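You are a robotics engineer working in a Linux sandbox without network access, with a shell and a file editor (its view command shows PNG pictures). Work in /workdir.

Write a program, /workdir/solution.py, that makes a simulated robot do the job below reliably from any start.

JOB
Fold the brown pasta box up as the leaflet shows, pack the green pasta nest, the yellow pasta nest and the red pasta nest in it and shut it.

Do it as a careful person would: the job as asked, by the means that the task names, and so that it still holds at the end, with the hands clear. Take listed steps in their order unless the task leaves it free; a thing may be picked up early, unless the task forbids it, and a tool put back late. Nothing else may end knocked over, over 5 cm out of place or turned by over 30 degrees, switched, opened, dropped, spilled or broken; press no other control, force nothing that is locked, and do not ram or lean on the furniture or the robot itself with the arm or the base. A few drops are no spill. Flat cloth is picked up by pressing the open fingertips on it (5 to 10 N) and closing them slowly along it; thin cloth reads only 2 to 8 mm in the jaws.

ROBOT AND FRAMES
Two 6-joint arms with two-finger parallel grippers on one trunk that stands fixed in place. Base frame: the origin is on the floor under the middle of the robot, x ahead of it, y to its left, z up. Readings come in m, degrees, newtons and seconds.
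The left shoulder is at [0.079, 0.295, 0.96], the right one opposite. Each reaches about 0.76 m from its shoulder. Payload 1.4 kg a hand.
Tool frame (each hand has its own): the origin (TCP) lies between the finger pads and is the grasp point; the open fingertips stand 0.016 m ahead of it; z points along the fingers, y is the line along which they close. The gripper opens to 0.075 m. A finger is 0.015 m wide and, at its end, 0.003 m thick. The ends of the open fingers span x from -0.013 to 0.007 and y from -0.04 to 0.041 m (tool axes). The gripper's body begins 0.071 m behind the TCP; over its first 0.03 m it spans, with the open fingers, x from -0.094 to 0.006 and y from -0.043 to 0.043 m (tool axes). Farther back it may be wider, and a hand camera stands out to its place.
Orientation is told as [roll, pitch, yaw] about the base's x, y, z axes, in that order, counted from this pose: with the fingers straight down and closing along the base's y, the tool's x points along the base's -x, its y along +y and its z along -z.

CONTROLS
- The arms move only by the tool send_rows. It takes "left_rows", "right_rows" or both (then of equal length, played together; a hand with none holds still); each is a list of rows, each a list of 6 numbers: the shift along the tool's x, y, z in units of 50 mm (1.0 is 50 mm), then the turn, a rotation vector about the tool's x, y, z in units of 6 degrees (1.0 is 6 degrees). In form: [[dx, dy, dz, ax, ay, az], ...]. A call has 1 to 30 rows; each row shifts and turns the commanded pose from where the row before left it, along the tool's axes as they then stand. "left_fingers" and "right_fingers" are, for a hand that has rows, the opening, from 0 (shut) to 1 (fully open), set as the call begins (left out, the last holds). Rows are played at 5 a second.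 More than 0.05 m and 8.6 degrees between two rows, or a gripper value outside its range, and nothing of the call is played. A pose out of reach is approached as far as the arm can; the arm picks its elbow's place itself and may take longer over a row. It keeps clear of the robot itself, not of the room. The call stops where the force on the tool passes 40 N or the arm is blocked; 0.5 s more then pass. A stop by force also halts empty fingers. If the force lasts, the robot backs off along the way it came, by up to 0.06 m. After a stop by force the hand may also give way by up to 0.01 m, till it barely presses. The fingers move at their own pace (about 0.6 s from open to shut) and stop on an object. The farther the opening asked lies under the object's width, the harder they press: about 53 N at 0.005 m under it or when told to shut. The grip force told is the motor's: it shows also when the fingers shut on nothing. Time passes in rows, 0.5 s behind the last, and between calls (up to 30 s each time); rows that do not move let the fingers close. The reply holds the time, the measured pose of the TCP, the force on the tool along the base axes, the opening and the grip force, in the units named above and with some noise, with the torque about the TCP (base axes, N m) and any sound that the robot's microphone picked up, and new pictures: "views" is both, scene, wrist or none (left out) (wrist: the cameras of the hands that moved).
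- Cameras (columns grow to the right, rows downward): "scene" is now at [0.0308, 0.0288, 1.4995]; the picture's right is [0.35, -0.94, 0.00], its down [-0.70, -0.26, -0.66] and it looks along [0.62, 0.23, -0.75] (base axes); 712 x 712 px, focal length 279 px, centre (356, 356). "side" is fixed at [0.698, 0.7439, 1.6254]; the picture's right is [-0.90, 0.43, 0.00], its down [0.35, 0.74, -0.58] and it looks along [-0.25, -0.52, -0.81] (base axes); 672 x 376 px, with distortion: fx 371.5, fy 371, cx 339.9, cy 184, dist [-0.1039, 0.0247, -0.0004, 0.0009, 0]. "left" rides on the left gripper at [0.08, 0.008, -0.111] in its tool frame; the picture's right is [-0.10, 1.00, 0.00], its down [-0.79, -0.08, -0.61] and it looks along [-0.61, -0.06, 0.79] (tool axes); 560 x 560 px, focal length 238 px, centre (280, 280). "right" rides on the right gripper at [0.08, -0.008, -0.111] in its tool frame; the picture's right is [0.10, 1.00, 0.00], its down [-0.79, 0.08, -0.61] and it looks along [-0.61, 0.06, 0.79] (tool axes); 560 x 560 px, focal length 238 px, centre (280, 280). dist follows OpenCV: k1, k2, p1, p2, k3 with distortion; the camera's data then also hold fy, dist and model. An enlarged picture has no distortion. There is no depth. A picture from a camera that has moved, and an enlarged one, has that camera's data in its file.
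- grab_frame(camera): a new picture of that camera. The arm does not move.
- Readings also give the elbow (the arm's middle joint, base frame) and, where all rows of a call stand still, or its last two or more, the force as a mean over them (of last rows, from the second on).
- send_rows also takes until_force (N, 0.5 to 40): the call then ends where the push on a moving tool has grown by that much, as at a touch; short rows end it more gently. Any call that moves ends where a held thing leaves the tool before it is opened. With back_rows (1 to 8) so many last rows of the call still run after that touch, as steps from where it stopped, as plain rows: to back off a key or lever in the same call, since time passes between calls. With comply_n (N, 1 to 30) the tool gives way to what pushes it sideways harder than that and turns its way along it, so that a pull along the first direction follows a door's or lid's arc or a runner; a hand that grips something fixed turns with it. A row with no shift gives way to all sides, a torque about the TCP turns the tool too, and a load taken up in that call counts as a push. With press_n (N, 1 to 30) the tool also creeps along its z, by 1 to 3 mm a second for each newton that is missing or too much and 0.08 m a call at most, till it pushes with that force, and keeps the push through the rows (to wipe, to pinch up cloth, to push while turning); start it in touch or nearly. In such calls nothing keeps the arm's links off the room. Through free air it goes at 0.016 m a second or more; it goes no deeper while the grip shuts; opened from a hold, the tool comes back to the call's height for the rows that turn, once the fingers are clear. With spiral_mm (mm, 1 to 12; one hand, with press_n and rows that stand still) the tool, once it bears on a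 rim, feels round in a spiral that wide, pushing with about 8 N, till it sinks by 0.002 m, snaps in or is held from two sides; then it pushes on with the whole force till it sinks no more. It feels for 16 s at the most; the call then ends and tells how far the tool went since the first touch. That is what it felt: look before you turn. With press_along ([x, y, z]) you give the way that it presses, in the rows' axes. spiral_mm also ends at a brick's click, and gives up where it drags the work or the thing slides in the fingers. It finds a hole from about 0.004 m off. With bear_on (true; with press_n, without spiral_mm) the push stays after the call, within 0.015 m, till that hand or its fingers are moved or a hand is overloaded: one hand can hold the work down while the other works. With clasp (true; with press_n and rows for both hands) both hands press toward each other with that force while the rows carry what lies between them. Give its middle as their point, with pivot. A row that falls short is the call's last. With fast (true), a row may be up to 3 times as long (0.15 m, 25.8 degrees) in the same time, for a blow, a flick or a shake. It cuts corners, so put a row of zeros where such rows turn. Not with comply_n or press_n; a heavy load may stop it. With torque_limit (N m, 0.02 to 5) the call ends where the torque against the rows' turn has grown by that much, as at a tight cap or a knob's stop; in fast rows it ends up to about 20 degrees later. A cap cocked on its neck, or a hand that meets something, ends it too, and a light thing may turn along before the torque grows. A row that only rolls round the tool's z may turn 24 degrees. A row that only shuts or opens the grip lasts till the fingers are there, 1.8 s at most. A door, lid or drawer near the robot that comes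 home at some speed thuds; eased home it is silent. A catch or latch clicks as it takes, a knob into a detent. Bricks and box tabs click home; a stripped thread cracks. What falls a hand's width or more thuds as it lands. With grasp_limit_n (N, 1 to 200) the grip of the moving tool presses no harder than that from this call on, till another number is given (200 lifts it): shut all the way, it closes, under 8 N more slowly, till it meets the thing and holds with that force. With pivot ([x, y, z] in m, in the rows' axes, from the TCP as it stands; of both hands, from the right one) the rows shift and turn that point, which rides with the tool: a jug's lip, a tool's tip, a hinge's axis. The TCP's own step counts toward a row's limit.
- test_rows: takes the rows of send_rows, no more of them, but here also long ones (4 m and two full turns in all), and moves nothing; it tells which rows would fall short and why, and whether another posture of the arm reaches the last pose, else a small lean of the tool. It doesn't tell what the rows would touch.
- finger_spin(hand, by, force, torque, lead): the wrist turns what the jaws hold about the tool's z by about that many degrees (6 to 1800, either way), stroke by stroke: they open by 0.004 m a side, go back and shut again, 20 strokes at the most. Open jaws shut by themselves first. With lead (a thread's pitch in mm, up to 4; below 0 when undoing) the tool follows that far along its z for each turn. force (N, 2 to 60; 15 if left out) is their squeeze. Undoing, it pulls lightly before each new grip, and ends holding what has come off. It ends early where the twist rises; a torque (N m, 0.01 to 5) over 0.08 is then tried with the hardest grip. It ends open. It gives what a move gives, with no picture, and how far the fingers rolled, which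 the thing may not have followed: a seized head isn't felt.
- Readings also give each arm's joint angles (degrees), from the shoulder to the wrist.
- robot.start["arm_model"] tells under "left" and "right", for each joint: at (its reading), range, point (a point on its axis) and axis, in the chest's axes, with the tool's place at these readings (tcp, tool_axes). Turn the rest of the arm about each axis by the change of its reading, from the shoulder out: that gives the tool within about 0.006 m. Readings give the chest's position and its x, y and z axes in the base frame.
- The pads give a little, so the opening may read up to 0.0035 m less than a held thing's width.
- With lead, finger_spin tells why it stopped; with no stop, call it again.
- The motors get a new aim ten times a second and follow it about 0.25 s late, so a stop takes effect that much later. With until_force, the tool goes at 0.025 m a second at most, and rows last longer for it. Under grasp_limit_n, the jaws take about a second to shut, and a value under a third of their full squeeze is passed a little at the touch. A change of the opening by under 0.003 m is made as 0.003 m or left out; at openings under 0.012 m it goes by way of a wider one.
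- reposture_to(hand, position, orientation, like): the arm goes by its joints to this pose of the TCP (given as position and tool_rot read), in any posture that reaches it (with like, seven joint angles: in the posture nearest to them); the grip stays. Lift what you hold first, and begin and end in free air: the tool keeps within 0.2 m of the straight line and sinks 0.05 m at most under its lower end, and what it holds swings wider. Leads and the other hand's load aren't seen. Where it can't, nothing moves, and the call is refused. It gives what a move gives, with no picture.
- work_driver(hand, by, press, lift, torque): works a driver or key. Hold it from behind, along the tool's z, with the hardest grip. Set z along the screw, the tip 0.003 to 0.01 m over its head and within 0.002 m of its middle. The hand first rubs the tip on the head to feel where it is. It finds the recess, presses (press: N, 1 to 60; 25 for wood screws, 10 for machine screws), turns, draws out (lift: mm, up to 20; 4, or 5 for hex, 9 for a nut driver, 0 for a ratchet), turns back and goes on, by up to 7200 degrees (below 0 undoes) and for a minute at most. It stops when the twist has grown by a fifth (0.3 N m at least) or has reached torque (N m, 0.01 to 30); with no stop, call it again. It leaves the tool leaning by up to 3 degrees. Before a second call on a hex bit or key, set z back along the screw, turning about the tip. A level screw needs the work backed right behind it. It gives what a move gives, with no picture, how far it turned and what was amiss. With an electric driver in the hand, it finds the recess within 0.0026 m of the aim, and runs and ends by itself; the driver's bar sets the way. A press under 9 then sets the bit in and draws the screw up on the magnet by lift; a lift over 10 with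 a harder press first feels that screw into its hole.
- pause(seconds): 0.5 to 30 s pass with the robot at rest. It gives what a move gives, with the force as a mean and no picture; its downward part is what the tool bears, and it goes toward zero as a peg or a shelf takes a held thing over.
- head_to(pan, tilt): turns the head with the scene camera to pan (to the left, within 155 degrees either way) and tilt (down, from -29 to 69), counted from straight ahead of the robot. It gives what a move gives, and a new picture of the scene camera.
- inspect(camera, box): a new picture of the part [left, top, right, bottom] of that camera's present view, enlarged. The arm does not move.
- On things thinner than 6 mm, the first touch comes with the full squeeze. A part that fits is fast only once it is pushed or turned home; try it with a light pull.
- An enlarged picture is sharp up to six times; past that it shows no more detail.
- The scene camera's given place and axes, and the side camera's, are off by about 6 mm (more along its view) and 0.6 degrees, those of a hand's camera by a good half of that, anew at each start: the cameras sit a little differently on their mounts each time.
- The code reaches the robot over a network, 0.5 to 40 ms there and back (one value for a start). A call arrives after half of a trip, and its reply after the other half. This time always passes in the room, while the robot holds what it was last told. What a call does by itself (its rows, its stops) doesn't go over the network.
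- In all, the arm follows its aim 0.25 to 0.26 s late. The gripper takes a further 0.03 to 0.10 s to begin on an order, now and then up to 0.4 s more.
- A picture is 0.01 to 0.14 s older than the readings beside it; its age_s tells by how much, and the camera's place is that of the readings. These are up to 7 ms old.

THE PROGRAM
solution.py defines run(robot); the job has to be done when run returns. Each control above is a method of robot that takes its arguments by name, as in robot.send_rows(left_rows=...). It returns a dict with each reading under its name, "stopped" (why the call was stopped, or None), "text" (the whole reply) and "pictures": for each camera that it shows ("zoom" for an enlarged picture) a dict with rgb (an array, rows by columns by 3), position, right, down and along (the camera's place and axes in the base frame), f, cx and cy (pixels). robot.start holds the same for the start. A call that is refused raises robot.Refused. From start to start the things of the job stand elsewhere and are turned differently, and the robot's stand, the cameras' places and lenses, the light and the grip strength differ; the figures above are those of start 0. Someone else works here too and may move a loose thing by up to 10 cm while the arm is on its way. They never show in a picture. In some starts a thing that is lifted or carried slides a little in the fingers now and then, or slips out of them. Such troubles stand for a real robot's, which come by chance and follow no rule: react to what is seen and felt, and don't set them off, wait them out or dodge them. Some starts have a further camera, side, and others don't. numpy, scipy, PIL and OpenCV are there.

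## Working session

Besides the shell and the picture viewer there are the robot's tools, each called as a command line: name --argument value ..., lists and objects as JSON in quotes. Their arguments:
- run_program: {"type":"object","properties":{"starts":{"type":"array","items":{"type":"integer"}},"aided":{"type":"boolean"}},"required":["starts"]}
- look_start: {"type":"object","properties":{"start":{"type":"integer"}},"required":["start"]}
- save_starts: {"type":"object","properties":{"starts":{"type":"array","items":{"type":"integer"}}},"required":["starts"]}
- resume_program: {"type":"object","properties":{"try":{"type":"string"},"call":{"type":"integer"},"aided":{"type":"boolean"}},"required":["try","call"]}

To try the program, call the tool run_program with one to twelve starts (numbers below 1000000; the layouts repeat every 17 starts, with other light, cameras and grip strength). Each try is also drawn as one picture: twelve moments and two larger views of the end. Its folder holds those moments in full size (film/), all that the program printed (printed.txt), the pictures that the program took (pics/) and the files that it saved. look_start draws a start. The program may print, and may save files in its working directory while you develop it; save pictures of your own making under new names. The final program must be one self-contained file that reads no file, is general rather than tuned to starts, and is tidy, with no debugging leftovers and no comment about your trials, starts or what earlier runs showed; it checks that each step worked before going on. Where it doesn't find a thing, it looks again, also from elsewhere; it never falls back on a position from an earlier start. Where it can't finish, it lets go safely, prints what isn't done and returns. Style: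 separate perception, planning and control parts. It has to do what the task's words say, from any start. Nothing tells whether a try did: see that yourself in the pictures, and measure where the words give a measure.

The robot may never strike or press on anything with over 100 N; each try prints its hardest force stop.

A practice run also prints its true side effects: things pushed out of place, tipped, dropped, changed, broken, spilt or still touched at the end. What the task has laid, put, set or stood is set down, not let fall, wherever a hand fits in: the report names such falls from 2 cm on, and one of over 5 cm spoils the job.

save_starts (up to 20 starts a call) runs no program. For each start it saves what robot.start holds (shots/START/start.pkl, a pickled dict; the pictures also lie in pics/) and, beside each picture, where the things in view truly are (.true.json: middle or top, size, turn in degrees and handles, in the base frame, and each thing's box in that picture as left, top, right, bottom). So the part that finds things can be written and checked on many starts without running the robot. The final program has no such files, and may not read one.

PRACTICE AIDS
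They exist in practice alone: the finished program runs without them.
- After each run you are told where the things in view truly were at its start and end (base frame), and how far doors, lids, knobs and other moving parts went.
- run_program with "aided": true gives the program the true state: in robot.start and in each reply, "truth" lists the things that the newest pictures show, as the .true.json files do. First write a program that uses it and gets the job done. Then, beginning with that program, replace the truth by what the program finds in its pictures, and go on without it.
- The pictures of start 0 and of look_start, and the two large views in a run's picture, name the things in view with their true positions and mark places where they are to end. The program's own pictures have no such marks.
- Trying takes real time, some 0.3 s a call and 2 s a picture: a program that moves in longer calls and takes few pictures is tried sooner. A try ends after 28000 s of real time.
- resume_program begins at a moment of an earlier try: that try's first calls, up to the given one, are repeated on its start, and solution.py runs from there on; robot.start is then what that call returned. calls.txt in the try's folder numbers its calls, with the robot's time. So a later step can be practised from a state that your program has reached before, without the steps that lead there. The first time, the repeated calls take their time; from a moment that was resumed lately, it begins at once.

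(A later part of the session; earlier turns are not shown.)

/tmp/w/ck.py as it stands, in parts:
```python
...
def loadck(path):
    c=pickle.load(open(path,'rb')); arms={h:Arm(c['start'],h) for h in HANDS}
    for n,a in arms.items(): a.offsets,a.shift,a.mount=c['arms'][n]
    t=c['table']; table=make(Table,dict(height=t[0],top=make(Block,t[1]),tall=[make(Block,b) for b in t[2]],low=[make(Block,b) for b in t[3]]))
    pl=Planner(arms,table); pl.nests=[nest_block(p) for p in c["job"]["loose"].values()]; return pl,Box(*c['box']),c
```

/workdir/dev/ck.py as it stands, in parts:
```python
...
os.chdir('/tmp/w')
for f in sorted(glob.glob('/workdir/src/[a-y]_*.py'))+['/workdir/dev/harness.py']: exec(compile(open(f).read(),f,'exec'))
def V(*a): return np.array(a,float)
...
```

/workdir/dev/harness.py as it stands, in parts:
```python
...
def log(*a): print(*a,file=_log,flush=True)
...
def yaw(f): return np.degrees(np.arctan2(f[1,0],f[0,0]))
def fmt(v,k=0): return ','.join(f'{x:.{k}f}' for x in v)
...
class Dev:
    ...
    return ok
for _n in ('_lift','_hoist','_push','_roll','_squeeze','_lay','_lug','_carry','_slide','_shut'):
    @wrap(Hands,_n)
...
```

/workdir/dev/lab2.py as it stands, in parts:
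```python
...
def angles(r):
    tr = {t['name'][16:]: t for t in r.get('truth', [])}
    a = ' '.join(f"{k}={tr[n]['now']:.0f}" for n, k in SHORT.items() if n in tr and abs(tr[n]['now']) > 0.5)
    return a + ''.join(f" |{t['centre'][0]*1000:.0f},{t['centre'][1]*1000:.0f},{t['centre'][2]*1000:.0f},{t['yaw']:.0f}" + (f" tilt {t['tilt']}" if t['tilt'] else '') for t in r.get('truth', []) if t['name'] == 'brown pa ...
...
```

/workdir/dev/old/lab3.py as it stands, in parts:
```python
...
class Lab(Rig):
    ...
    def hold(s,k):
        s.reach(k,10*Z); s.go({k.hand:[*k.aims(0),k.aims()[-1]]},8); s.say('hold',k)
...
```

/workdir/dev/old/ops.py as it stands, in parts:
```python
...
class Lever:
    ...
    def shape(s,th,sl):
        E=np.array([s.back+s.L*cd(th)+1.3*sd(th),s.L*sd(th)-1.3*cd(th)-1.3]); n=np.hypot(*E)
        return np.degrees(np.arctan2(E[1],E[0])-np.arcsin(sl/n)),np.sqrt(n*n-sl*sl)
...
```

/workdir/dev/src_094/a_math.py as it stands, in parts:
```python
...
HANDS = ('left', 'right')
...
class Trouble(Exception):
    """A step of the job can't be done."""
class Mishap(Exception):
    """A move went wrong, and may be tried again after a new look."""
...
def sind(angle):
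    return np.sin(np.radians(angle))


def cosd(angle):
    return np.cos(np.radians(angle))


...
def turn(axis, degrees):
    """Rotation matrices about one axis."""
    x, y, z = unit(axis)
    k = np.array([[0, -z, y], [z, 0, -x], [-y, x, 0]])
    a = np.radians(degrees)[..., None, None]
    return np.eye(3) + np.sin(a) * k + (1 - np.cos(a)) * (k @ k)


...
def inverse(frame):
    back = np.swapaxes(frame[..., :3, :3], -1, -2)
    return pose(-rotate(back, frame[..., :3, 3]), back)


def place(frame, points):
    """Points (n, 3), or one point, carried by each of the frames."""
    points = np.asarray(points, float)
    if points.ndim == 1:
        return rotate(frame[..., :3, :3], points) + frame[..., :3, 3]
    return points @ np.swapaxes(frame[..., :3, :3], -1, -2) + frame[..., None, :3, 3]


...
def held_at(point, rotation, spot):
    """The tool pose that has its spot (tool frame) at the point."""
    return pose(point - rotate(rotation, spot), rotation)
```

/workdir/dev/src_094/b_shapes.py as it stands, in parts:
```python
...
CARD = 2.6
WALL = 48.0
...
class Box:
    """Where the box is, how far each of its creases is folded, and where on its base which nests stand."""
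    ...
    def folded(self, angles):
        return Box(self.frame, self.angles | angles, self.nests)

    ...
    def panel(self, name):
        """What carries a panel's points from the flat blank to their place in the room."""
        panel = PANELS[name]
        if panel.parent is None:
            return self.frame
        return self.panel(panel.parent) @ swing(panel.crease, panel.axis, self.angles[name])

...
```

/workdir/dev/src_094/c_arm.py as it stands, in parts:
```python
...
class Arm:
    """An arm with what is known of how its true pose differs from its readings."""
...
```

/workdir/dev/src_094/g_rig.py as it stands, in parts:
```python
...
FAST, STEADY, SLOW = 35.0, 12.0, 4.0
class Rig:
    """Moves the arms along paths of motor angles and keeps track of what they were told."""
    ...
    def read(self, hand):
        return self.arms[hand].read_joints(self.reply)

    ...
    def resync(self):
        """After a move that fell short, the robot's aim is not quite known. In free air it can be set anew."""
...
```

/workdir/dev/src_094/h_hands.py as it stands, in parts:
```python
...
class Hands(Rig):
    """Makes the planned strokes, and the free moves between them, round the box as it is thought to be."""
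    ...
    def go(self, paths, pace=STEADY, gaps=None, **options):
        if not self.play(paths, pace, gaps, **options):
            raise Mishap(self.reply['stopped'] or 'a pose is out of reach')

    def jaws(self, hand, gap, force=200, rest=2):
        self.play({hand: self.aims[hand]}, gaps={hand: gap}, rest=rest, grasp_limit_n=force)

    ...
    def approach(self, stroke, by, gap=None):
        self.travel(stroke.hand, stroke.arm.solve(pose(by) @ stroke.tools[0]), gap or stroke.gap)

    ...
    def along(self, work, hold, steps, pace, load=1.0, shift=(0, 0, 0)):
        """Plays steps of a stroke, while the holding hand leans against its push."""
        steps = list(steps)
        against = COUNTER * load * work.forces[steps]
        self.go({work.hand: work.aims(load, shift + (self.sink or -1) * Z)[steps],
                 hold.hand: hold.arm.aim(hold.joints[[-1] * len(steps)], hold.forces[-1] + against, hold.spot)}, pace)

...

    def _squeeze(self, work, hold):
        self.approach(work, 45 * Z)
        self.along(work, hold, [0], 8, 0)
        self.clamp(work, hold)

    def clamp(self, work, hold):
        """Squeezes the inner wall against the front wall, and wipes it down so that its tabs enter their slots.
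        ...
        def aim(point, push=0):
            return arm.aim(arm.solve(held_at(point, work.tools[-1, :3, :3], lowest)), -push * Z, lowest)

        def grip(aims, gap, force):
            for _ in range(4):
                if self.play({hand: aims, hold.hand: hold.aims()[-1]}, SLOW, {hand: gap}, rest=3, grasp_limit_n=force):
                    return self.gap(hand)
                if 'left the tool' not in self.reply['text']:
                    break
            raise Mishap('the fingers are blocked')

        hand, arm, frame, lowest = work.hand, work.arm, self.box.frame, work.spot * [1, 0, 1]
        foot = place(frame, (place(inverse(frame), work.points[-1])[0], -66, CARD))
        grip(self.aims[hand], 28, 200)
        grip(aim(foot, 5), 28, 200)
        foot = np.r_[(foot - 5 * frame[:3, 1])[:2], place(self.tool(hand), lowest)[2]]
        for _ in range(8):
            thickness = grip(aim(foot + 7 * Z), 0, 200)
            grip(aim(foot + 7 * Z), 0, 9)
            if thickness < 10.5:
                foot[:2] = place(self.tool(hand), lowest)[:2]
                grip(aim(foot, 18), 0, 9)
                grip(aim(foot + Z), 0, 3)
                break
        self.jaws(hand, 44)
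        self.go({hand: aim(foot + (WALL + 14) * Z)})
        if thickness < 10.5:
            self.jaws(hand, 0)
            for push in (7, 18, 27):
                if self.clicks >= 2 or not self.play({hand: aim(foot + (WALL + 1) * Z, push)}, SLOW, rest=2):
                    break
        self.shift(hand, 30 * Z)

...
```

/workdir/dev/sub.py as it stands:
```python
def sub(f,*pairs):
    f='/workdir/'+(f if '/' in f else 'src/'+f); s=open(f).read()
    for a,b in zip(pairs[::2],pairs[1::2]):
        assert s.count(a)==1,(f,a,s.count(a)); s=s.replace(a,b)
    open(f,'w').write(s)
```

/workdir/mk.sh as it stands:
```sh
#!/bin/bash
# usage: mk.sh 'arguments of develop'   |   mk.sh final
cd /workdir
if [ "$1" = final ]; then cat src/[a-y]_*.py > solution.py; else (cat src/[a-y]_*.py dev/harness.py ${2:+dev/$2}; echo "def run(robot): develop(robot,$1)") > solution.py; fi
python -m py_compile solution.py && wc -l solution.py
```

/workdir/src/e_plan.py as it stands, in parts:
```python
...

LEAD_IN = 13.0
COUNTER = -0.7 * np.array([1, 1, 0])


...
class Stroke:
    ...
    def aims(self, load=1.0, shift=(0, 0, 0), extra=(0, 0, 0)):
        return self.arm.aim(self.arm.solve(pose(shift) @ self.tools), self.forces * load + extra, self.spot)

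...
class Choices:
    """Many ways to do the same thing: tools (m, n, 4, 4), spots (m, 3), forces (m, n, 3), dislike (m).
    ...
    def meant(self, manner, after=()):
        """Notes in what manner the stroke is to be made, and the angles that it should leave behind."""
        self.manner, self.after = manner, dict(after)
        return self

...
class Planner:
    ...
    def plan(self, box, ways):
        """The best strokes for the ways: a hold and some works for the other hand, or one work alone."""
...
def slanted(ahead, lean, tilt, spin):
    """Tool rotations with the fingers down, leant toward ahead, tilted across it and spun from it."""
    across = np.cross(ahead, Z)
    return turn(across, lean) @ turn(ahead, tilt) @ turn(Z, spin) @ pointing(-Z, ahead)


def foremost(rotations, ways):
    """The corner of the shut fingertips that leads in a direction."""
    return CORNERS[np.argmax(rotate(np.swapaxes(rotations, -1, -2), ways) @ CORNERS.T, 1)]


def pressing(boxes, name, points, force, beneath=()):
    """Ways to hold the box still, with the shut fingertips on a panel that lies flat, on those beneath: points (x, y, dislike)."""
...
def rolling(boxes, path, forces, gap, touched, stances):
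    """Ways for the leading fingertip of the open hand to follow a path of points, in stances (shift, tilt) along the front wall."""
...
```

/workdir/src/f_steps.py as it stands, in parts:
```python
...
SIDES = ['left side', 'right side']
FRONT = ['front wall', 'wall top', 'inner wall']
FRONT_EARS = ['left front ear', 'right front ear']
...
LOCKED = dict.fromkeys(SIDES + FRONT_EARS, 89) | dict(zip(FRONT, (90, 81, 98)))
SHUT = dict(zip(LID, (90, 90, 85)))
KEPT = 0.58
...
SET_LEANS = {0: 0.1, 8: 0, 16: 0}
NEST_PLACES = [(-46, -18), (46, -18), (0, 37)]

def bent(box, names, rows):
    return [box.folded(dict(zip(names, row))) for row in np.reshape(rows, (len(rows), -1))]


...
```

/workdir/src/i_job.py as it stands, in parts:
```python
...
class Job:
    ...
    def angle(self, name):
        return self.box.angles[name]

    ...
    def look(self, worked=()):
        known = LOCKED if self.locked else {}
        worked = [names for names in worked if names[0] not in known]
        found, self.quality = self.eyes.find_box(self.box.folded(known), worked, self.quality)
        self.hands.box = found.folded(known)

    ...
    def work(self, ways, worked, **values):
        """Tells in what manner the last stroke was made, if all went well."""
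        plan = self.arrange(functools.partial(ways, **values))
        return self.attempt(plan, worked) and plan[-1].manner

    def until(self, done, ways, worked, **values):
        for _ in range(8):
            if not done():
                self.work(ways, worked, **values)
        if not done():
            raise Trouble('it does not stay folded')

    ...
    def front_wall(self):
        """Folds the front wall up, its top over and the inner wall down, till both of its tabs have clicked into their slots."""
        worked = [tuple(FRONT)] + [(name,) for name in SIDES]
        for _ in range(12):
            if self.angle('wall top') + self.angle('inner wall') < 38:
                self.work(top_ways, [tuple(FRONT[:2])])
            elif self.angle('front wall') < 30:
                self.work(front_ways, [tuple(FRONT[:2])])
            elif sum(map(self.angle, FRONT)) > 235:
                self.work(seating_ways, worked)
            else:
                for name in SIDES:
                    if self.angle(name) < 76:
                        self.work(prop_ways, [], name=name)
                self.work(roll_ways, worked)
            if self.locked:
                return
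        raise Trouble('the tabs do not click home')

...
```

```bash
cd /workdir
for r in 067_start32 071_start15 079_start54 087_start122 088_start122 070_start2 071_start0 073_start1 079_start55 079_start67; do echo -n "$r: "; sed -n '/^     roll/,$p' runs/$r/log.txt | grep -E "LOOK|MISHAP|heard" | sed '/heard/q' | sed -E 's/.*LOOK.*(\[[^]]*\]).* (F=[0-9]+ T=[0-9]+( I=[0-9]+)?).*/\1 \2/' | tr '\n' ';' | cut -c1-200; echo; done; sed -n '/^     squeeze/,/heard/p' runs/100_start109/log.txt | cut -c1-130; ls runs/100_start131/ck | sort -n | tr '\n' ' '; sed -n '/^def roll_ways/,/^def wing_ways/p' src/f_steps.py; sed -n '/^def rolling/,/^def pinching/p' src/e_plan.py
```

```text
067_start32: [] F=89 T=78 I=44;   !! heard: click, click;

071_start15: [] F=88 T=79 I=41;   !! heard: click, click 8;

079_start54: [] F=89 T=85 I=37;   !! heard: click, click 8;

087_start122: [] F=89 T=79 I=44;   !! heard: click, click 8;

088_start122: [] F=89 T=80 I=42;   !! heard: click, click 8;

070_start2: [T=6] F=89 T=70 I=101;   !! heard: click, click;

071_start0: [] F=89 T=80 I=107;   !! heard: click, click 7;

073_start1: [lb=-3 T=6] F=89 T=70 I=101;   !! heard: click, click 8;

079_start55: [] F=89 T=81 I=106;   !! heard: click, click 12;

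079_start67: [T=7 I=-8] F=90 T=70 I=107;  MISHAP the fingers are blocked;[T=7 I=-7] F=90 T=70 I=108;   !! heard: click, click 10;

     squeeze
     . 285 r -43,-43,30 F0,0,-2 R3 g62 | l 67,-75,51 F0,-0,-17 R20 || I=107
     . 286 r -43,-43,29 F0,0,-1 R7 g28 | l 66,-75,51 F0,-0,-17 R21 || 
     . 287 r -49,-36,2 F3,1,-8 R12 g28 | l 67,-75,51 F0,-0,-17 R21 || 
     . 288 r -50,-41,3 F-0,-0,3 R10 g8 | l 67,-75,51 F0,-0,-17 R20 || T=71 I=109 @344,253,58
     . 289 r -50,-41,3 F0,-0,2 R8 g9 | l 67,-75,51 F0,-0,-17 R20 || T=72 I=108
     . 290 r -48,-41,3 F-1,2,-16 R25 g9 | l 67,-75,50 F0,-0,-16 R19 || L=89 R=89 T=79 I=102
   !! heard: click, click 16
41.pkl 64.pkl 88.pkl 105.pkl 123.pkl 134.pkl 146.pkl 159.pkl 177.pkl 190.pkl 201.pkl 220.pkl 236.pkl 247.pkl 282.pkl 311.pkl 332.pkl 348.pkl 364.pkl 379.pkl 389.pkl 396.pkl 412.pkl 423.pkl 448.pkl 471.pkl def roll_ways(box):
    """The inner wall is rolled over the ears and squeezed home.

    The finger begins near the wall top, where it raises the front wall, and then wipes along toward the inner wall's edge.
    """
    wall, top, inner = (box.angles[name] for name in FRONT)
    leaning = 4 * (wall + top + inner > 130)
    # front wall, wall top, inner wall, where on that the fingertip lies, and its force
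    rows = np.array([(wall, top, inner, -140, leaning), ((wall + 86) / 2, top + 6, inner, -140, leaning),
                     (86, min(top + 16, 82 - inner), inner, -145, leaning), (87, 82 - inner, inner, -163, leaning),
                     (88, 80, 14, -165, 3), (88, 80, 24, -166, 5), (88, 80, 34, -167, 6), (88, 80, 45, -167, 6), (88, 80, 56, -167, 5)])
    boxes = bent(box, FRONT, rows[:, :3])
    path = np.array([place(shape.panel('inner wall'), (0, point, -1)) for shape, point in zip(boxes, rows[:, 3])])
    path[0] -= 38 * max(cosd(wall + top + inner), 0) * box.frame[:3, 1]
    roll = rolling(boxes, path, -np.outer(rows[:, 4], Z), 62, FRONT, np.transpose(grid((-20, 0, 20), range(-36, 37, 9))))
    spots = [(x, y, abs(x) / 150) for x in (-30, 0, 30) for y in (50, 100, 140)]
    return pressing(bent(box, FRONT, [(50, 0, 0), (90, 90, 0)]), 'base', spots, -14 * Z), roll.meant('roll', LOCKED)


def seating_ways(box):
    """Where the inner wall hangs down inside but its tabs stand on the base, it is squeezed while the wall top is pressed down."""
    closed = box.folded(dict(zip(FRONT, (90, 72, 108))))
    path = place(box.frame, [(0, -45, 28), (0, -38, CARD), (0, -42, WALL + 30)])
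    stances = [(end * x, end * tilt) for end in (-1, 1) for x in (25, 43) for tilt in (18, 27, 36)]
    squeeze = rolling([closed] * 3, path, 0, 62, FRONT + FRONT_EARS + ['base'], stances).meant('squeeze', LOCKED)
    squeeze.ranks = range(len(stances))
    spots = [(end * x, -127.8, abs(x - 60) / 100) for end in (-1, 1) for x in (50, 65, 80)]
    return pressing([closed], 'wall top', spots, -18 * Z, FRONT + FRONT_EARS + SIDES), squeeze


def wing_ways(box, name, top):
def rolling(boxes, path, forces, gap, touched, stances):
    """Ways for the leading fingertip of the open hand to follow a path of points, in stances (shift, tilt) along the front wall."""
    across, ahead = boxes[0].frame[:3, :2].T
    index, spin = grid(range(len(stances)), (-90, 90))
    along, tilt = np.array(stances, float)[index.astype(int)].T
    rotations = slanted(ahead, 0 * tilt, tilt, spin)
    spots = foremost(rotations, -Z)
    spots[:, 1] = np.sign(rotations[:, :, 1] @ ahead) * (gap / 2 + 1.25)
    tips = path + along[:, None, None] * across
    return Choices(held_at(tips, rotations[:, None], spots[:, None]), spots, forces, gap, (tilt / 45) ** 2 + np.abs(along) / 100,
                   boxes, touched, -ahead)


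def pinching(boxes, name, thickness, gap, forces=(0, 0, 0)):
```

```bash
cd /workdir; python - <<'E'
exec(open('/workdir/dev/sub.py').read())
sub('e_plan.py','def rolling(boxes, path, forces, gap, touched, stances):','def rolling(boxes, path, forces, touched, stances, leans=0):',
'''    rotations = slanted(ahead, 0 * tilt, tilt, spin)
    spots = foremost(rotations, -Z)
    spots[:, 1] = np.sign(rotations[:, :, 1] @ ahead) * (gap / 2 + 1.25)
    tips = path + along[:, None, None] * across
    return Choices(held_at(tips, rotations[:, None], spots[:, None]), spots, forces, gap, (tilt / 45) ** 2 + np.abs(along) / 100,
                   boxes, touched, -ahead)
''','''    rotations = slanted(ahead, 0 * tilt, tilt, spin)
    spots = foremost(rotations, -Z)
    spots[:, 1] = np.sign(rotations[:, :, 1] @ ahead) * (ROLL_GAP / 2 + 1.25)
    leant = turn(across, np.broadcast_to(leans, len(path))) @ rotations[:, None]
    tools = held_at(path + along[:, None, None] * across, leant, spots[:, None])
    return Choices(tools, spots, forces, ROLL_GAP, (tilt / 45) ** 2 + np.abs(along) / 100, boxes, touched, -ahead)
''',
'LEAD_IN = 13.0\n','LEAD_IN = 13.0\nROLL_GAP = 62\n')
s=open('/workdir/src/f_steps.py').read()
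a=s.index('def roll_ways'); b=s.index('def wing_ways')
s=s[:a]+'''def roll_hold(box):
    spots = [(x, y, abs(x) / 150) for x in (-30, 0, 30) for y in (50, 100, 140)]
    return pressing(bent(box, FRONT, [(50, 0, 0), (90, 90, 0)]), 'base', spots, -14 * Z)


def roll_ways(box):
    """The inner wall is rolled over the ears and squeezed home.

    The finger begins near the wall top, where it raises the front wall, and then wipes along toward the inner wall's edge.
    """
    wall, top, inner = (box.angles[name] for name in FRONT)
    leaning = 4 * (wall + top + inner > 130)
    # front wall, wall top, inner wall, where on that the fingertip lies, and its force
    rows = np.array([(wall, top, inner, -140, leaning), ((wall + 86) / 2, top + 6, inner, -140, leaning),
                     (86, min(top + 16, 82 - inner), inner, -145, leaning), (87, 82 - inner, inner, -163, leaning),
                     (88, 80, 14, -165, 3), (88, 80, 24, -166, 5), (88, 80, 34, -167, 6), (88, 80, 45, -167, 6), (88, 80, 56, -167, 5)])
    boxes = bent(box, FRONT, rows[:, :3])
    path = np.array([place(shape.panel('inner wall'), (0, point, -1)) for shape, point in zip(boxes, rows[:, 3])])
    path[0] -= 38 * max(cosd(wall + top + inner), 0) * box.frame[:3, 1]
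    return roll_hold(box), rolling(boxes, path, -np.outer(rows[:, 4], Z), FRONT, ROLL_STANCES).meant('roll', LOCKED)


def closing_ways(box):
    """A wall that has sprung open is pushed upright by the rear finger. Then the leading one turns the inner wall down."""
    wall, top, inner = (box.angles[name] for name in FRONT)
    raised = bent(box, FRONT[:1], np.linspace(wall, 89, 3))
    edges = [place(inverse(box.frame) @ shape.panel('front wall'), (0, -124.5, 0))[1:] for shape in raised]
    # the rear fingertip's place (y, z), the fingers' lean, and their opening
    rows = np.array([(y + 1, z - 7, 20, ROLL_GAP) for y, z in edges] + [(-78.5, 41, 20, gap) for gap in CLOSING_GAPS] +
                    [(-78.5, z, lean, CLOSING_GAPS[-1]) for z, lean in ((41, 10), (39, 0), (31, 0), (23, 0))])
    spans = (rows[:, 3] + ROLL_GAP) / 2 + 2.5
    path = place(box.frame, np.c_[np.zeros(len(rows)), rows[:, 0] + spans * cosd(rows[:, 2]), rows[:, 1] + spans * sind(rows[:, 2])])
    boxes = raised + raised[-1:] * (len(rows) - 5) + bent(box, FRONT, [(88, 70, 55), (88, 70, 68)])
    closing = rolling(boxes, path, 0, FRONT + FRONT_EARS, ROLL_STANCES, rows[:, 2])
    return roll_hold(box), closing.meant('close', LOCKED)


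def seating_ways(box):
    """Where the inner wall hangs down inside but its tabs stand on the base, it is squeezed while the wall top is pressed down."""
    path = place(box.frame, [(0, -45, 28), (0, -38, CARD), (0, -42, WALL + 30)])
    stances = [(end * x, end * tilt) for end in (-1, 1) for x in (25, 43) for tilt in (18, 27, 36)]
    squeeze = rolling([box] * 3, path, 0, FRONT + FRONT_EARS + ['base'], stances).meant('squeeze', LOCKED)
    squeeze.ranks = range(len(stances))
    spots = [(end * x, -127.8, abs(x - 60) / 100) for end in (-1, 1) for x in (50, 65, 80)]
    return pressing([box], 'wall top', spots, -18 * Z, FRONT + FRONT_EARS + SIDES), squeeze


'''+s[b:]
open('/workdir/src/f_steps.py','w').write(s)
sub('f_steps.py',"SHUT = dict(","CLOSED = dict(zip(FRONT, (90, 72, 108)))\nSHUT = dict(",
"NEST_PLACES = ","ROLL_STANCES = list(itertools.product((-20, 0, 20), range(-36, 37, 9)))\nCLOSING_GAPS = (53, 44, 35)\nNEST_PLACES = ")
sub('h_hands.py','''    def _squeeze(self, work, hold):
''','''    def _close(self, work, hold):
        self.approach(work, 14 * work.entry + 3 * Z)
        self.along(work, hold, range(3), 6)
        for step, gap in enumerate(CLOSING_GAPS, 3):
            self.go({work.hand: work.aims(0, -Z)[step]}, SLOW, {work.hand: gap})
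        self.along(work, hold, range(step + 1, len(work.tools)), 6)
        self.clamp(work, hold)

    def _squeeze(self, work, hold):
''',
'''        for _ in range(8):
            thickness''','''        grip(aim(foot + 7 * Z), 28, 200)
        for _ in range(8):
            thickness''')
s=open('/workdir/src/i_job.py').read()
a=s.index("        worked = [tuple(FRONT)] + [(name,) for name in SIDES]"); b=s.index("            if self.locked:\n                return\n        raise Trouble('the tabs")
s=s[:a]+'''        worked, rolled = [tuple(FRONT)] + [(name,) for name in SIDES], False
        for _ in range(12):
            wall, bend = self.angle('front wall'), self.angle('wall top') + self.angle('inner wall')
            if wall > 80 and (rolled or bend > 100):
                self.hands.box = self.box.folded(CLOSED)
                self.work(seating_ways, worked)
            elif bend < 38:
                self.work(top_ways, [tuple(FRONT[:2])])
            elif wall < 30:
                self.work(front_ways, [tuple(FRONT[:2])])
            else:
                for name in SIDES:
                    if self.angle(name) < 76:
                        self.work(prop_ways, [], name=name)
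                rolled = self.work(closing_ways if bend > 85 else roll_ways, worked) or rolled
'''+s[b:]
s=s.replace('''till both of its tabs have clicked into their slots."""
        worked, rolled''','''till both of its tabs have clicked into their slots.

        The wall hides the inner wall from view, but stays upright only where that hangs down inside.
        """
        worked, rolled''')
open('/workdir/src/i_job.py','w').write(s)
s=open('/workdir/dev/harness.py').read().replace("'_roll','_squeeze',","'_roll','_close','_squeeze',"); open('/workdir/dev/harness.py','w').write(s)
E
cat > /tmp/s3.py <<'E'
exec(open('/workdir/dev/ck.py').read())
import re,time
for run in sys.argv[1:]:
    lines=open(f'/workdir/runs/{run}/log.txt').read().split('\n')
    k=[i for i,l in enumerate(lines) if 'heard' in l][0]
    n=[int(re.search(r'#(\d+)',l).group(1)) for l in lines[k:] if 'LOOK' in l][0]
    pl,box,c=loadck(f'/workdir/runs/{run}/ck/{n}.pkl')
    d=lambda k:f"{k.hand[0]}{k.cost:.1f} z({fmt((box.frame[:3,:3].T@k.tools[0,:3,2])*100)})"
    out=[]
    for st,w in (((52,54,57),closing_ways),((32,54,39),closing_ways),((46,47,0),roll_ways),((90,72,108),seating_ways)):
        p=pl.plan(box.folded(dict(zip(FRONT,st))|dict.fromkeys(SIDES,88 if st[0]>80 else 82)),w); out.append(f'{p[0].cost:.1f} '+d(p[1]) if p else 'None')
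    print(run,round(yaw(box.frame)),' | '.join(out),flush=True)
E
(python /tmp/s3.py 079_start51 079_start53 079_start54 079_start55 079_start58 079_start62  > /tmp/o1 & python /tmp/s3.py 079_start66 079_start67 082_start114 082_start115 073_start8 073_start5 > /tmp/o2; wait) 2>&1 | tail -5 | cut -c1-200; cat /tmp/o1 /tmp/o2
```

```text
079_start51 44 0.0 r0.4 z(45,30,-84) | 0.0 r0.4 z(45,30,-84) | 0.0 r0.4 z(45,-0,-89) | 0.4 r0.6 z(31,-0,-95)
079_start53 45 0.0 r0.0 z(-0,34,-94) | 0.0 r0.0 z(-0,34,-94) | 0.0 r0.0 z(-0,0,-100) | 0.4 r0.6 z(31,0,-95)
079_start54 1 0.0 r0.2 z(31,33,-89) | 0.0 r0.2 z(31,33,-89) | 0.0 r0.2 z(31,0,-95) | 0.9 r0.8 z(45,-0,-89)
079_start55 0 0.0 r0.0 z(16,34,-93) | 0.0 r0.0 z(16,34,-93) | 0.0 r0.0 z(16,0,-99) | 0.7 r1.1 z(59,-0,-81)
079_start58 58 0.0 r0.6 z(59,28,-76) | 0.0 r0.6 z(59,28,-76) | 0.0 r0.7 z(59,-0,-81) | 0.2 r0.8 z(45,-0,-89)
079_start62 4 0.0 r0.2 z(31,33,-89) | 0.0 r0.2 z(31,33,-89) | 0.0 r0.2 z(31,-0,-95) | 0.9 r1.1 z(59,-0,-81)
079_start66 1 0.0 r0.2 z(31,33,-89) | 0.0 r0.2 z(31,33,-89) | 0.0 r0.2 z(31,-0,-95) | 1.2 l1.1 z(59,0,-81)
079_start67 44 0.0 r0.4 z(45,30,-84) | 0.0 r0.4 z(45,30,-84) | 0.0 r0.4 z(45,-0,-89) | 0.5 r0.4 z(31,0,-95)
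082_start114 30 0.0 r0.0 z(16,34,-93) | 0.0 r0.0 z(16,34,-93) | 0.0 r0.0 z(16,-0,-99) | 0.4 r0.8 z(45,-0,-89)
082_start115 56 0.0 r0.6 z(59,28,-76) | 0.0 r0.6 z(59,28,-76) | 0.0 r0.6 z(59,0,-81) | 0.3 r0.8 z(45,-0,-89)
073_start8 15 0.0 r0.0 z(-0,34,-94) | 0.0 r0.0 z(-0,34,-94) | 0.0 r0.0 z(-0,0,-100) | 0.6 r0.8 z(45,-0,-89)
073_start5 19 0.0 r0.0 z(16,34,-93) | 0.0 r0.0 z(16,34,-93) | 0.0 r0.0 z(16,-0,-99) | 0.4 r0.8 z(45,-0,-89)
```

```bash
cd /workdir; ./mk.sh 'truth=False,resume="100_start131:282 100_start104:295 100_start106:319 100_start106:340",first=7,last=7'; sed -n 280,283p runs/100_start131/calls.txt
```

```text
2677 solution.py
280 604.2 s inspect
281 604.9 s inspect
282 605.3 s inspect
283 611.9 s send_rows
```

resume_program --try "100_start131" --call 282 --aided true

```text
start 131: the program ran to its end; ended at 670 s after 39 calls; force stops 0; side effects: pasta box inner is still touched; picture: runs/101_start131/film.png
truly, at the start (base frame, m): brown pasta box middle [0.357, 0.104, 0.751], turned 45.0 degrees; green pasta nest middle [0.514, -0.208, 0.771], turned -42.0 degrees; brown pasta box inside top [0.356, 0.106, 0.753], turned 45.0 degrees; yellow pasta nest middle [0.574, -0.141, 0.771], turned 8.0 degrees; red pasta nest middle [0.634, -0.074, 0.771], turned 58.0 degrees; brown pasta box back wall middle [0.286, 0.176, 0.751], turned to -0.0 degrees (shut 90.0, open 0.0); brown pasta box right back ear middle [0.368, 0.257, 0.751], turned to 0.0 degrees (shut 90.0, open 0.0); brown pasta box right side middle [0.439, 0.186, 0.751], turned to 0.0 degrees (shut 90.0, open 0.0); brown pasta box left back ear middle [0.204, 0.093, 0.751], turned to 0.0 degrees (shut 90.0, open 0.0); brown pasta box lid middle [0.218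, 0.243, 0.751], turned to 0.0 degrees (shut 90.0, open 0.0); brown pasta box left side middle [0.275, 0.022, 0.751], turned to 0.0 degrees (shut 90.0, open 0.0); brown pasta box left front ear middle [0.348, -0.05, 0.751], turned to -0.0 degrees (shut 90.0, open 0.0); brown pasta box front wall middle [0.428, 0.033, 0.751], turned to -0.0 degrees (shut 90.0, open 0.0); brown pasta box right lid wing middle [0.29, 0.32, 0.751], turned to 0.0 degrees (shut 90.0, open 0.0); brown pasta box left lid wing middle [0.141, 0.171, 0.751], turned to 0.0 degrees (shut 90.0, open 0.0); brown pasta box wall top middle [0.447, 0.014, 0.751], turned to -0.0 degrees (shut 90.0, open 0.0)
truly, at the end (base frame, m): brown pasta box middle [0.325, -0.256, 0.951], turned 62.0 degrees; green pasta nest middle [0.514, -0.208, 0.771], turned -42.0 degrees; brown pasta box inside top [0.323, -0.255, 0.95], turned 62.0 degrees; yellow pasta nest middle [0.574, -0.141, 0.771], turned 8.0 degrees; red pasta nest middle [0.634, -0.074, 0.771], turned 58.0 degrees; brown pasta box inner wall middle [0.339, -0.365, 1.047], turned to 39.5 degrees (shut 90.0, open 0.0); brown pasta box wall top middle [0.352, -0.353, 1.028], turned to 4.1 degrees (shut 90.0, open 0.0); brown pasta box front wall middle [0.35, -0.333, 1.01], turned to 12.3 degrees (shut 90.0, open 0.0); brown pasta box right front ear middle [0.346, -0.272, 1.056], turned to 79.7 degrees (shut 90.0, open 0.0); brown pasta box left front ear middle [0.298, -0.361, 0.963], turned to 78.3 degrees (shut 90.0, open 0.0); brown pasta box right side middle [0.338, -0.194, 1.027], turned to 77.9 degrees (shut 90.0, open 0.0); brown pasta box left side middle [0.27, -0.318, 0.896], turned to 77.9 degrees (shut 90.0, open 0.0); brown pasta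 box right back ear middle [0.302, -0.155, 0.97], turned to 91.3 degrees (shut 90.0, open 0.0); brown pasta box left back ear middle [0.254, -0.246, 0.875], turned to 92.0 degrees (shut 90.0, open 0.0); brown pasta box back wall middle [0.295, -0.179, 0.893], turned to 0.7 degrees (shut 90.0, open 0.0); box leaflet middle [0.441, 0.472, 0.883], turned -47.0 degrees
truly, parts that move: brown pasta box back wall turns from 90 (shut) to 0 (open) degrees: -0 at the start, -0.5 to 1.8 on the way, 0.7 at the end; brown pasta box right back ear turns from 90 (shut) to 0 (open) degrees: 0 at the start, -2.6 to 155.2 on the way, 91.3 at the end; brown pasta box right side turns from 90 (shut) to 0 (open) degrees: 0 at the start, 0 to 135.7 on the way, 77.9 at the end; brown pasta box left back ear turns from 90 (shut) to 0 (open) degrees: 0 at the start, -4.3 to 160.4 on the way, 92 at the end; brown pasta box lid turns from 90 (shut) to 0 (open) degrees: 0 at the start, 0 to 0.1 on the way, 0 at the end; brown pasta box left side turns from 90 (shut) to 0 (open) degrees: 0 at the start, 0 to 136.6 on the way, 77.9 at the end; brown pasta box left front ear turns from 90 (shut) to 0 (open) degrees: -0 at the start, -4.3 to 136.5 on the way, 78.3 at the end; brown pasta box front wall turns from 90 (shut) to 0 (open) degrees: -0 at the start, -0.1 to 94.2 on the way, 12.3 at the end
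```

```bash
cd /workdir; d=$(ls -d runs/1* | sort | tail -1); echo $d; sed -E 's/\| l [^|]*\|\|/||/' $d/log.txt | cut -c1-170 | head -60
```

```text
runs/101_start131
resume /workdir/runs/100_start131/ck/282.pkl 605.3 ['stopped', 'text', 't', 'left_position', 'left_tool_rot', 'left_contact_force']
== 7 the front wall t=605 mem=99
  PLAN hold:l0.0 z(-3,-8,-100)x(-9,-5,1) close:r0.0 z(-0,34,-94)x(-10,0,0)
    check 0.40/0.39
     . 285 l -1,101,1 F1,-0,-12 R16 || L=82 R=82 lf=82 rf=82 lb=92 rb=92 T=54 I=56 @358,73,17
     close
     . 287 r -0,-27,60 F-0,4,-2 R9 g62 || L=81 R=81 lf=90 rf=94 F=76 T=47 I=52
     . 288 r -0,-30,57 F-0,3,0 R4 g53 || lf=87 rf=91 F=79 T=46 I=51
     . 289 r 1,-35,54 F0,3,1 R5 g47 || lf=86 rf=86 F=74 T=14 I=91
     . 290 r 0,-36,55 F0,2,-0 R7 g45 || L=82 R=82 T=-4 I=110
     . 291 r -0,-33,40 F-1,5,-16 R21 g45 || L=87 R=87 lf=88 rf=89 F=79 T=9 @358,73,18
     . 292 r -0,-33,39 F-1,5,-16 R21 g45 || 
   STOP 293 stopped in row 5 (right hand): the held thing left the tool; the commanded pose is now the
     . 293 r -0,-35,8 F0,0,0 R0 g26 || L=88 R=88 lf=90 rf=90 F=89 T=46 I=111
     . 294 r 0,-34,3 F-0,1,-5 R7 g26 || F=88 T=49 I=108
     . 295 r -0,-34,6 F1,-2,4 R4 g26 || B=2 tilt2
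     . 296 r -1,-40,6 F0,0,4 R2 g8 || F=91 T=58 I=121
     . 297 r -1,-42,5 F-0,-0,4 R7 g9 || F=90 T=59 B=1 @358,73,17 tilt1
     . 298 r 0,-43,3 F-0,3,-17 R24 g9 || T=60 I=120
     . 299 r -1,-41,2 F-0,-1,2 R4 g9 || I=119
     . 300 r -1,-39,3 F-0,-1,2 R1 g44 || lf=89 rf=89 F=88 T=52 I=101
     . 301 r -2,-37,61 F0,-2,4 R4 g44 || L=79 R=79 lf=79 rf=80 F=52 T=26 I=70 @358,72,18
     . 302 r -4,-63,64 F-1,8,-0 R9 g5 || L=78 R=78 lf=78 F=35 T=28 I=60
     . 303 r -4,-71,46 F-1,10,-3 R8 g5 || F=14 T=39 I=73
     . 304 r -4,-74,34 F-0,10,-4 R10 g4 || T=42 I=82
     . 305 r -4,-74,32 F-0,11,-11 R14 g4 || T=25 I=100
     . 306 r -4,-84,59 F-0,3,2 R6 g2 || F=25 T=21 I=57
     . 307 l -0,95,11 F1,2,7 R3 || F=24 T=20 @355,79,18
  resync ['0.2,-0.2,0.2,-0.0,0.8,0.1', '0.4,-0.0,0.2,-0.6,1.2,0.6'] > ['0.1,-0.2,0.2,-0.1,0.5,0.2', '-0.2,0.3,-0.1,0.1,0.6,-0.5'] set() 1.5s
TROUBLE the box is not to be seen
  withdraw
```

```bash
cd /workdir; python - <<'E'
exec(open('/workdir/dev/sub.py').read())
sub('f_steps.py','''    rows = np.array([(y + 1, z - 7, 20, ROLL_GAP) for y, z in edges] + [(-78.5, 41, 20, gap) for gap in CLOSING_GAPS] +
                    [(-78.5, z, lean, CLOSING_GAPS[-1]) for z, lean in ((41, 10), (39, 0), (31, 0), (23, 0))])
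''','''    rows = np.array([(y + 1, z - 6, 30, ROLL_GAP) for y, z in edges] + [(-78.5, 42, 30, gap) for gap in CLOSING_GAPS] +
                    [(-78.5, z, lean, CLOSING_GAPS[-1]) for z, lean in ((42, 15), (40, 0), (32, 0), (24, 0))])
''',
'''    closing = rolling(boxes, path, 0, FRONT + FRONT_EARS, ROLL_STANCES, rows[:, 2])
''','''    forces = np.outer([0, 3, 5, 5, 5, 5, 4.5, 4, 3, 2], box.frame[:3, 1])
    closing = rolling(boxes, path, forces, FRONT + FRONT_EARS, ROLL_STANCES, rows[:, 2])
''')
sub('h_hands.py','work.aims(0, -Z)[step]','work.aims()[step]',
'''            self.jaws(hand, 0)
            for push in''','''            self.jaws(hand, 0, 9)
            if self.gap(hand) > 1.5:
                raise Mishap('the wall has sprung open')
            for push in''')
E
cat > dev/xw.py <<'E'
"""bench for the one-handed clamp on a wall that stands closed; unaided try resumed with another try's checkpoint"""
_restore=restore
def restore(p,path):
    j=_restore(p,path); h=j.hands; h.astray=set(HANDS)
    h.aims={k:h.arms[k].aim(Arm.WATCH) for k in HANDS}
    p.grab_frame(camera='scene')
    h.box=Box(Dev.map@Dev.frame,h.box.angles|Dev.angles|LOCKED|CLOSED,h.box.nests)
    h.resync(); j.look([]); return j
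def old_ways(box):
    return roll_hold(box), rolling([box],place(box.frame,[(0,-45,28)]),0,FRONT,ROLL_STANCES).meant('squeeze',LOCKED)
_sq=Hands._squeeze
def sq(self,work,hold):
    self.approach(work,45*Z)
    for c in ('scene',hold.hand,work.hand):
        if any('wall top' in t['name'] for t in self.robot.grab_frame(camera=c)['truth']): log('listed by',c); break
    _sq(self,work,hold)
Hands._squeeze=sq
_play=Rig.play
def play(self,*a,**k):
    ok=_play(self,*a,**k)
    if 'grasp_limit_n' in k: log('          grip',k['grasp_limit_n'],self.reply['right_grip_force'])
    return ok
Rig.play=play
def extra(j): j.work(old_ways,[tuple(FRONT)])
E
./mk.sh 'truth=False,resume="/workdir/runs/100_start131/ck/282.pkl",first=7,last=6,extra=extra' xw.py
```

```text
2704 solution.py
```

resume_program --try "095_start131" --call 283 --aided true

```text
start 131: the program ran to its end; ended at 657 s after 29 calls; force stops 0; side effects: none; picture: runs/102_start131/film.png
truly, at the start (base frame, m): brown pasta box middle [0.357, 0.104, 0.751], turned 45.0 degrees; green pasta nest middle [0.514, -0.208, 0.771], turned -42.0 degrees; brown pasta box inside top [0.356, 0.106, 0.753], turned 45.0 degrees; yellow pasta nest middle [0.574, -0.141, 0.771], turned 8.0 degrees; red pasta nest middle [0.634, -0.074, 0.771], turned 58.0 degrees; brown pasta box back wall middle [0.286, 0.176, 0.751], turned to -0.0 degrees (shut 90.0, open 0.0); brown pasta box right back ear middle [0.368, 0.257, 0.751], turned to 0.0 degrees (shut 90.0, open 0.0); brown pasta box right side middle [0.439, 0.186, 0.751], turned to 0.0 degrees (shut 90.0, open 0.0); brown pasta box left back ear middle [0.204, 0.093, 0.751], turned to 0.0 degrees (shut 90.0, open 0.0); brown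 pasta box lid middle [0.218, 0.243, 0.751], turned to 0.0 degrees (shut 90.0, open 0.0); brown pasta box left side middle [0.275, 0.022, 0.751], turned to 0.0 degrees (shut 90.0, open 0.0); brown pasta box left front ear middle [0.348, -0.05, 0.751], turned to -0.0 degrees (shut 90.0, open 0.0); brown pasta box front wall middle [0.428, 0.033, 0.751], turned to -0.0 degrees (shut 90.0, open 0.0); brown pasta box right lid wing middle [0.29, 0.32, 0.751], turned to 0.0 degrees (shut 90.0, open 0.0); brown pasta box left lid wing middle [0.141, 0.171, 0.751], turned to 0.0 degrees (shut 90.0, open 0.0); brown pasta box wall top middle [0.447, 0.014, 0.751], turned to -0.0 degrees (shut 90.0, open 0.0)
truly, at the end (base frame, m): brown pasta box middle [0.371, 0.069, 0.752], turned 17.0 degrees; green pasta nest middle [0.514, -0.208, 0.771], turned -42.0 degrees; brown pasta box inside top [0.37, 0.07, 0.753], turned 17.0 degrees; yellow pasta nest middle [0.574, -0.141, 0.771], turned 8.0 degrees; red pasta nest middle [0.634, -0.074, 0.771], turned 58.0 degrees; box leaflet middle [0.441, 0.472, 0.883], turned -47.0 degrees; brown pasta box lid flap middle [0.288, 0.344, 0.752], turned to 0.0 degrees (shut 90.0, open 0.0); brown pasta box right lid wing middle [0.414, 0.29, 0.752], turned to 0.1 degrees (shut 90.0, open 0.0); brown pasta box lid middle [0.314, 0.257, 0.751], turned to 0.0 degrees (shut 90.0, open 0.0); brown pasta box right back ear middle [0.412, 0.157, 0.776], turned to 91.2 degrees (shut 90.0, open 0.0); brown pasta box left lid wing middle [0.213, 0.229, 0.752], turned to 0.1 degrees (shut 90.0, open 0.0); brown pasta box back wall middle [0.342, 0.165, 0.752], turned to -0.0 degrees (shut 90.0, open 0.0); brown pasta box left back ear middle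 [0.288, 0.119, 0.776], turned to 92.4 degrees (shut 90.0, open 0.0); brown pasta box right side middle [0.459, 0.095, 0.776], turned to 88.8 degrees (shut 90.0, open 0.0); brown pasta box left side middle [0.283, 0.042, 0.776], turned to 88.8 degrees (shut 90.0, open 0.0)
truly, parts that move: brown pasta box back wall turns from 90 (shut) to 0 (open) degrees: -0 at the start, -0.1 to 1.8 on the way, -0 at the end; brown pasta box right back ear turns from 90 (shut) to 0 (open) degrees: 0 at the start, -4 to 153.9 on the way, 91.2 at the end; brown pasta box right side turns from 90 (shut) to 0 (open) degrees: 0 at the start, 0 to 136.5 on the way, 88.8 at the end; brown pasta box left back ear turns from 90 (shut) to 0 (open) degrees: 0 at the start, -2.9 to 160.3 on the way, 92.4 at the end; brown pasta box lid turns from 90 (shut) to 0 (open) degrees: 0 at the start, 0 to 0.1 on the way, 0 at the end; brown pasta box left side turns from 90 (shut) to 0 (open) degrees: 0 at the start, 0 to 135.9 on the way, 88.8 at the end; brown pasta box left front ear turns from 90 (shut) to 0 (open) degrees: -0 at the start, -2.9 to 136.4 on the way, 89.6 at the end; brown pasta box front wall turns from 90 (shut) to 0 (open) degrees: -0 at the start, -0 to 93.4 on the way, 89.5 at the end
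```

```bash
cd /workdir; d=$(ls -d runs/1* | sort | tail -1); echo $d; sed -E 's/\| l [^|]*\|\|/||/' $d/log.txt | cut -c1-150 | head -60
```

```text
runs/102_start131
  resync ['0.3,-0.2,0.2,-0.3,0.7,0.6', '0.1,-0.5,0.2,0.0,0.4,0.4'] > ['0.2,-0.2,0.2,-0.4,0.6,0.6', '0.1,-0.2,0.0,0.0,0.5,0.4'] set() 1.6s
  LOOK #288 t=615 q=0.41 l6/0.42 r7/0.38 @366,73,18 err -0.0,-0.7,-0.0 [] cpu 2: L=88 R=88 lf=89 rf=89 lb=92 rb=91 F=90 T=69 I=108 stale lf rf F T I
  PLAN hold:l0.0 z(-3,-8,-100)x(-9,-5,1) squeeze:r0.0 z(-0,0,-100)x(-10,0,0)
          grip 200 43.9
    check 0.42/0.41
     . 291 l -1,100,1 F1,-1,-10 R17 || L=88 R=88 lb=92 rb=91 F=90 T=70 I=107 @366,74,18
          grip 200 0.1
listed by scene
     squeeze
          grip 200 0.0
     . 295 r -1,-45,30 F0,-0,-2 R2 g62 || lf=90 rf=90
     . 296 r -1,-45,29 F-0,0,-1 R1 g28 || 
          grip 200 0.0
     . 297 r -0,-36,2 F0,1,-5 R8 g28 || I=106
          grip 200 0.0
     . 298 r -2,-38,6 F1,-1,4 R6 g28 || 
          grip 200 0.0
     . 299 r -3,-41,6 F1,-0,3 R6 g8 || T=71 I=110
          grip 200 56.7
     . 300 r -2,-41,7 F1,0,2 R1 g9 || I=109
          grip 9 12.8
   !! heard: click, click 10
     . 301 r -1,-42,3 F-0,3,-17 R23 g9 || L=89 R=89 T=80 I=100
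          grip 9 11.1
     . 302 r -2,-40,2 F-0,-1,1 R6 g9 || 
          grip 3 6.3
     . 303 r -2,-41,2 F-0,-0,0 R1 g44 || I=99
          grip 200 0.0
     . 304 r -3,-40,62 F0,-1,2 R3 g44 || 
     . 305 r -2,-40,64 F0,0,-0 R3 || 
          grip 9 26.9
     . 306 r -4,-40,91 F0,-1,3 R2 || 
     . 307 l -2,99,13 F1,2,5 R3 || 
  LOOK #311 t=656 q=0.41 l7/0.42 r6/0.38 @366,73,18 err -0.1,-0.7,0.0 [lb=-3] cpu 2: L=89 R=89 lf=89 rf=89 lb=92 rb=91 F=89 T=78 I=100 stale lf rf F T
DONE t=656 cpu=6 mem=342
```

```bash
cd /workdir; python - <<'E'
exec(open('/workdir/dev/sub.py').read())
sub('h_hands.py','''        if thickness < 10.5:
            self.jaws(hand, 0, 9)''','''        if thickness < 10.5 and self.clicks < 2:
            self.jaws(hand, 0, 9)''')
E
./mk.sh 'truth=False,resume="100_start131:282 100_start104:295 100_start106:319 100_start106:340",first=7,last=7'
```

```text
2680 solution.py
```

resume_program --try "100_start131" --call 282 --aided true

```text
start 131: the program ran to its end; ended at 657 s after 29 calls; force stops 0; side effects: none; picture: runs/103_start131/film.png
truly, at the start (base frame, m): brown pasta box middle [0.357, 0.104, 0.751], turned 45.0 degrees; green pasta nest middle [0.514, -0.208, 0.771], turned -42.0 degrees; brown pasta box inside top [0.356, 0.106, 0.753], turned 45.0 degrees; yellow pasta nest middle [0.574, -0.141, 0.771], turned 8.0 degrees; red pasta nest middle [0.634, -0.074, 0.771], turned 58.0 degrees; brown pasta box back wall middle [0.286, 0.176, 0.751], turned to -0.0 degrees (shut 90.0, open 0.0); brown pasta box right back ear middle [0.368, 0.257, 0.751], turned to 0.0 degrees (shut 90.0, open 0.0); brown pasta box right side middle [0.439, 0.186, 0.751], turned to 0.0 degrees (shut 90.0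, open 0.0); brown pasta box left back ear middle [0.204, 0.093, 0.751], turned to 0.0 degrees (shut 90.0, open 0.0); brown pasta box lid middle [0.218, 0.243, 0.751], turned to 0.0 degrees (shut 90.0, open 0.0); brown pasta box left side middle [0.275, 0.022, 0.751], turned to 0.0 degrees (shut 90.0, open 0.0); brown pasta box left front ear middle [0.348, -0.05, 0.751], turned to -0.0 degrees (shut 90.0, open 0.0); brown pasta box front wall middle [0.428, 0.033, 0.751], turned to -0.0 degrees (shut 90.0, open 0.0); brown pasta box right lid wing middle [0.29, 0.32, 0.751], turned to 0.0 degrees (shut 90.0, open 0.0); brown pasta box left lid wing middle [0.141, 0.171, 0.751], turned to 0.0 degrees (shut 90.0, open 0.0); brown pasta box wall top middle [0.447, 0.014, 0.751], turned to -0.0 degrees (shut 90.0, open 0.0)
truly, at the end (base frame, m): brown pasta box middle [0.363, 0.068, 0.752], turned 17.0 degrees; green pasta nest middle [0.514, -0.208, 0.771], turned -42.0 degrees; brown pasta box inside top [0.362, 0.07, 0.753], turned 17.0 degrees; yellow pasta nest middle [0.574, -0.141, 0.771], turned 8.0 degrees; red pasta nest middle [0.634, -0.074, 0.771], turned 58.0 degrees; box leaflet middle [0.441, 0.472, 0.883], turned -47.0 degrees; brown pasta box lid flap middle [0.281, 0.344, 0.751], turned to 0.0 degrees (shut 90.0, open 0.0); brown pasta box right lid wing middle [0.407, 0.289, 0.752], turned to 0.0 degrees (shut 90.0, open 0.0); brown pasta box lid middle [0.307, 0.257, 0.751], turned to 0.0 degrees (shut 90.0, open 0.0); brown pasta box right back ear middle [0.404, 0.156, 0.776], turned to 91.6 degrees (shut 90.0, open 0.0); brown pasta box back wall middle [0.334, 0.165, 0.752], turned to -0.0 degrees (shut 90.0, open 0.0); brown pasta box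 left lid wing middle [0.205, 0.23, 0.752], turned to 0.1 degrees (shut 90.0, open 0.0); brown pasta box left back ear middle [0.28, 0.119, 0.776], turned to 92.3 degrees (shut 90.0, open 0.0); brown pasta box right side middle [0.451, 0.095, 0.776], turned to 88.7 degrees (shut 90.0, open 0.0); brown pasta box left side middle [0.274, 0.042, 0.776], turned to 88.7 degrees (shut 90.0, open 0.0)
truly, parts that move: brown pasta box back wall turns from 90 (shut) to 0 (open) degrees: -0 at the start, -0 to 1.9 on the way, -0 at the end; brown pasta box right back ear turns from 90 (shut) to 0 (open) degrees: 0 at the start, 0 to 91.7 on the way, 91.6 at the end; brown pasta box right side turns from 90 (shut) to 0 (open) degrees: 0 at the start, 0 to 88.7 on the way, 88.7 at the end; brown pasta box left back ear turns from 90 (shut) to 0 (open) degrees: 0 at the start, 0 to 92.4 on the way, 92.3 at the end; brown pasta box lid turns from 90 (shut) to 0 (open) degrees: 0 at the start, 0 to 0 on the way, 0 at the end; brown pasta box left side turns from 90 (shut) to 0 (open) degrees: 0 at the start, 0 to 88.7 on the way, 88.7 at the end; brown pasta box left front ear turns from 90 (shut) to 0 (open) degrees: -0 at the start, -0 to 99.6 on the way, 89.6 at the end; brown pasta box front wall turns from 90 (shut) to 0 (open) degrees: -0 at the start, -0 to 91 on the way, 89.5 at the end
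```

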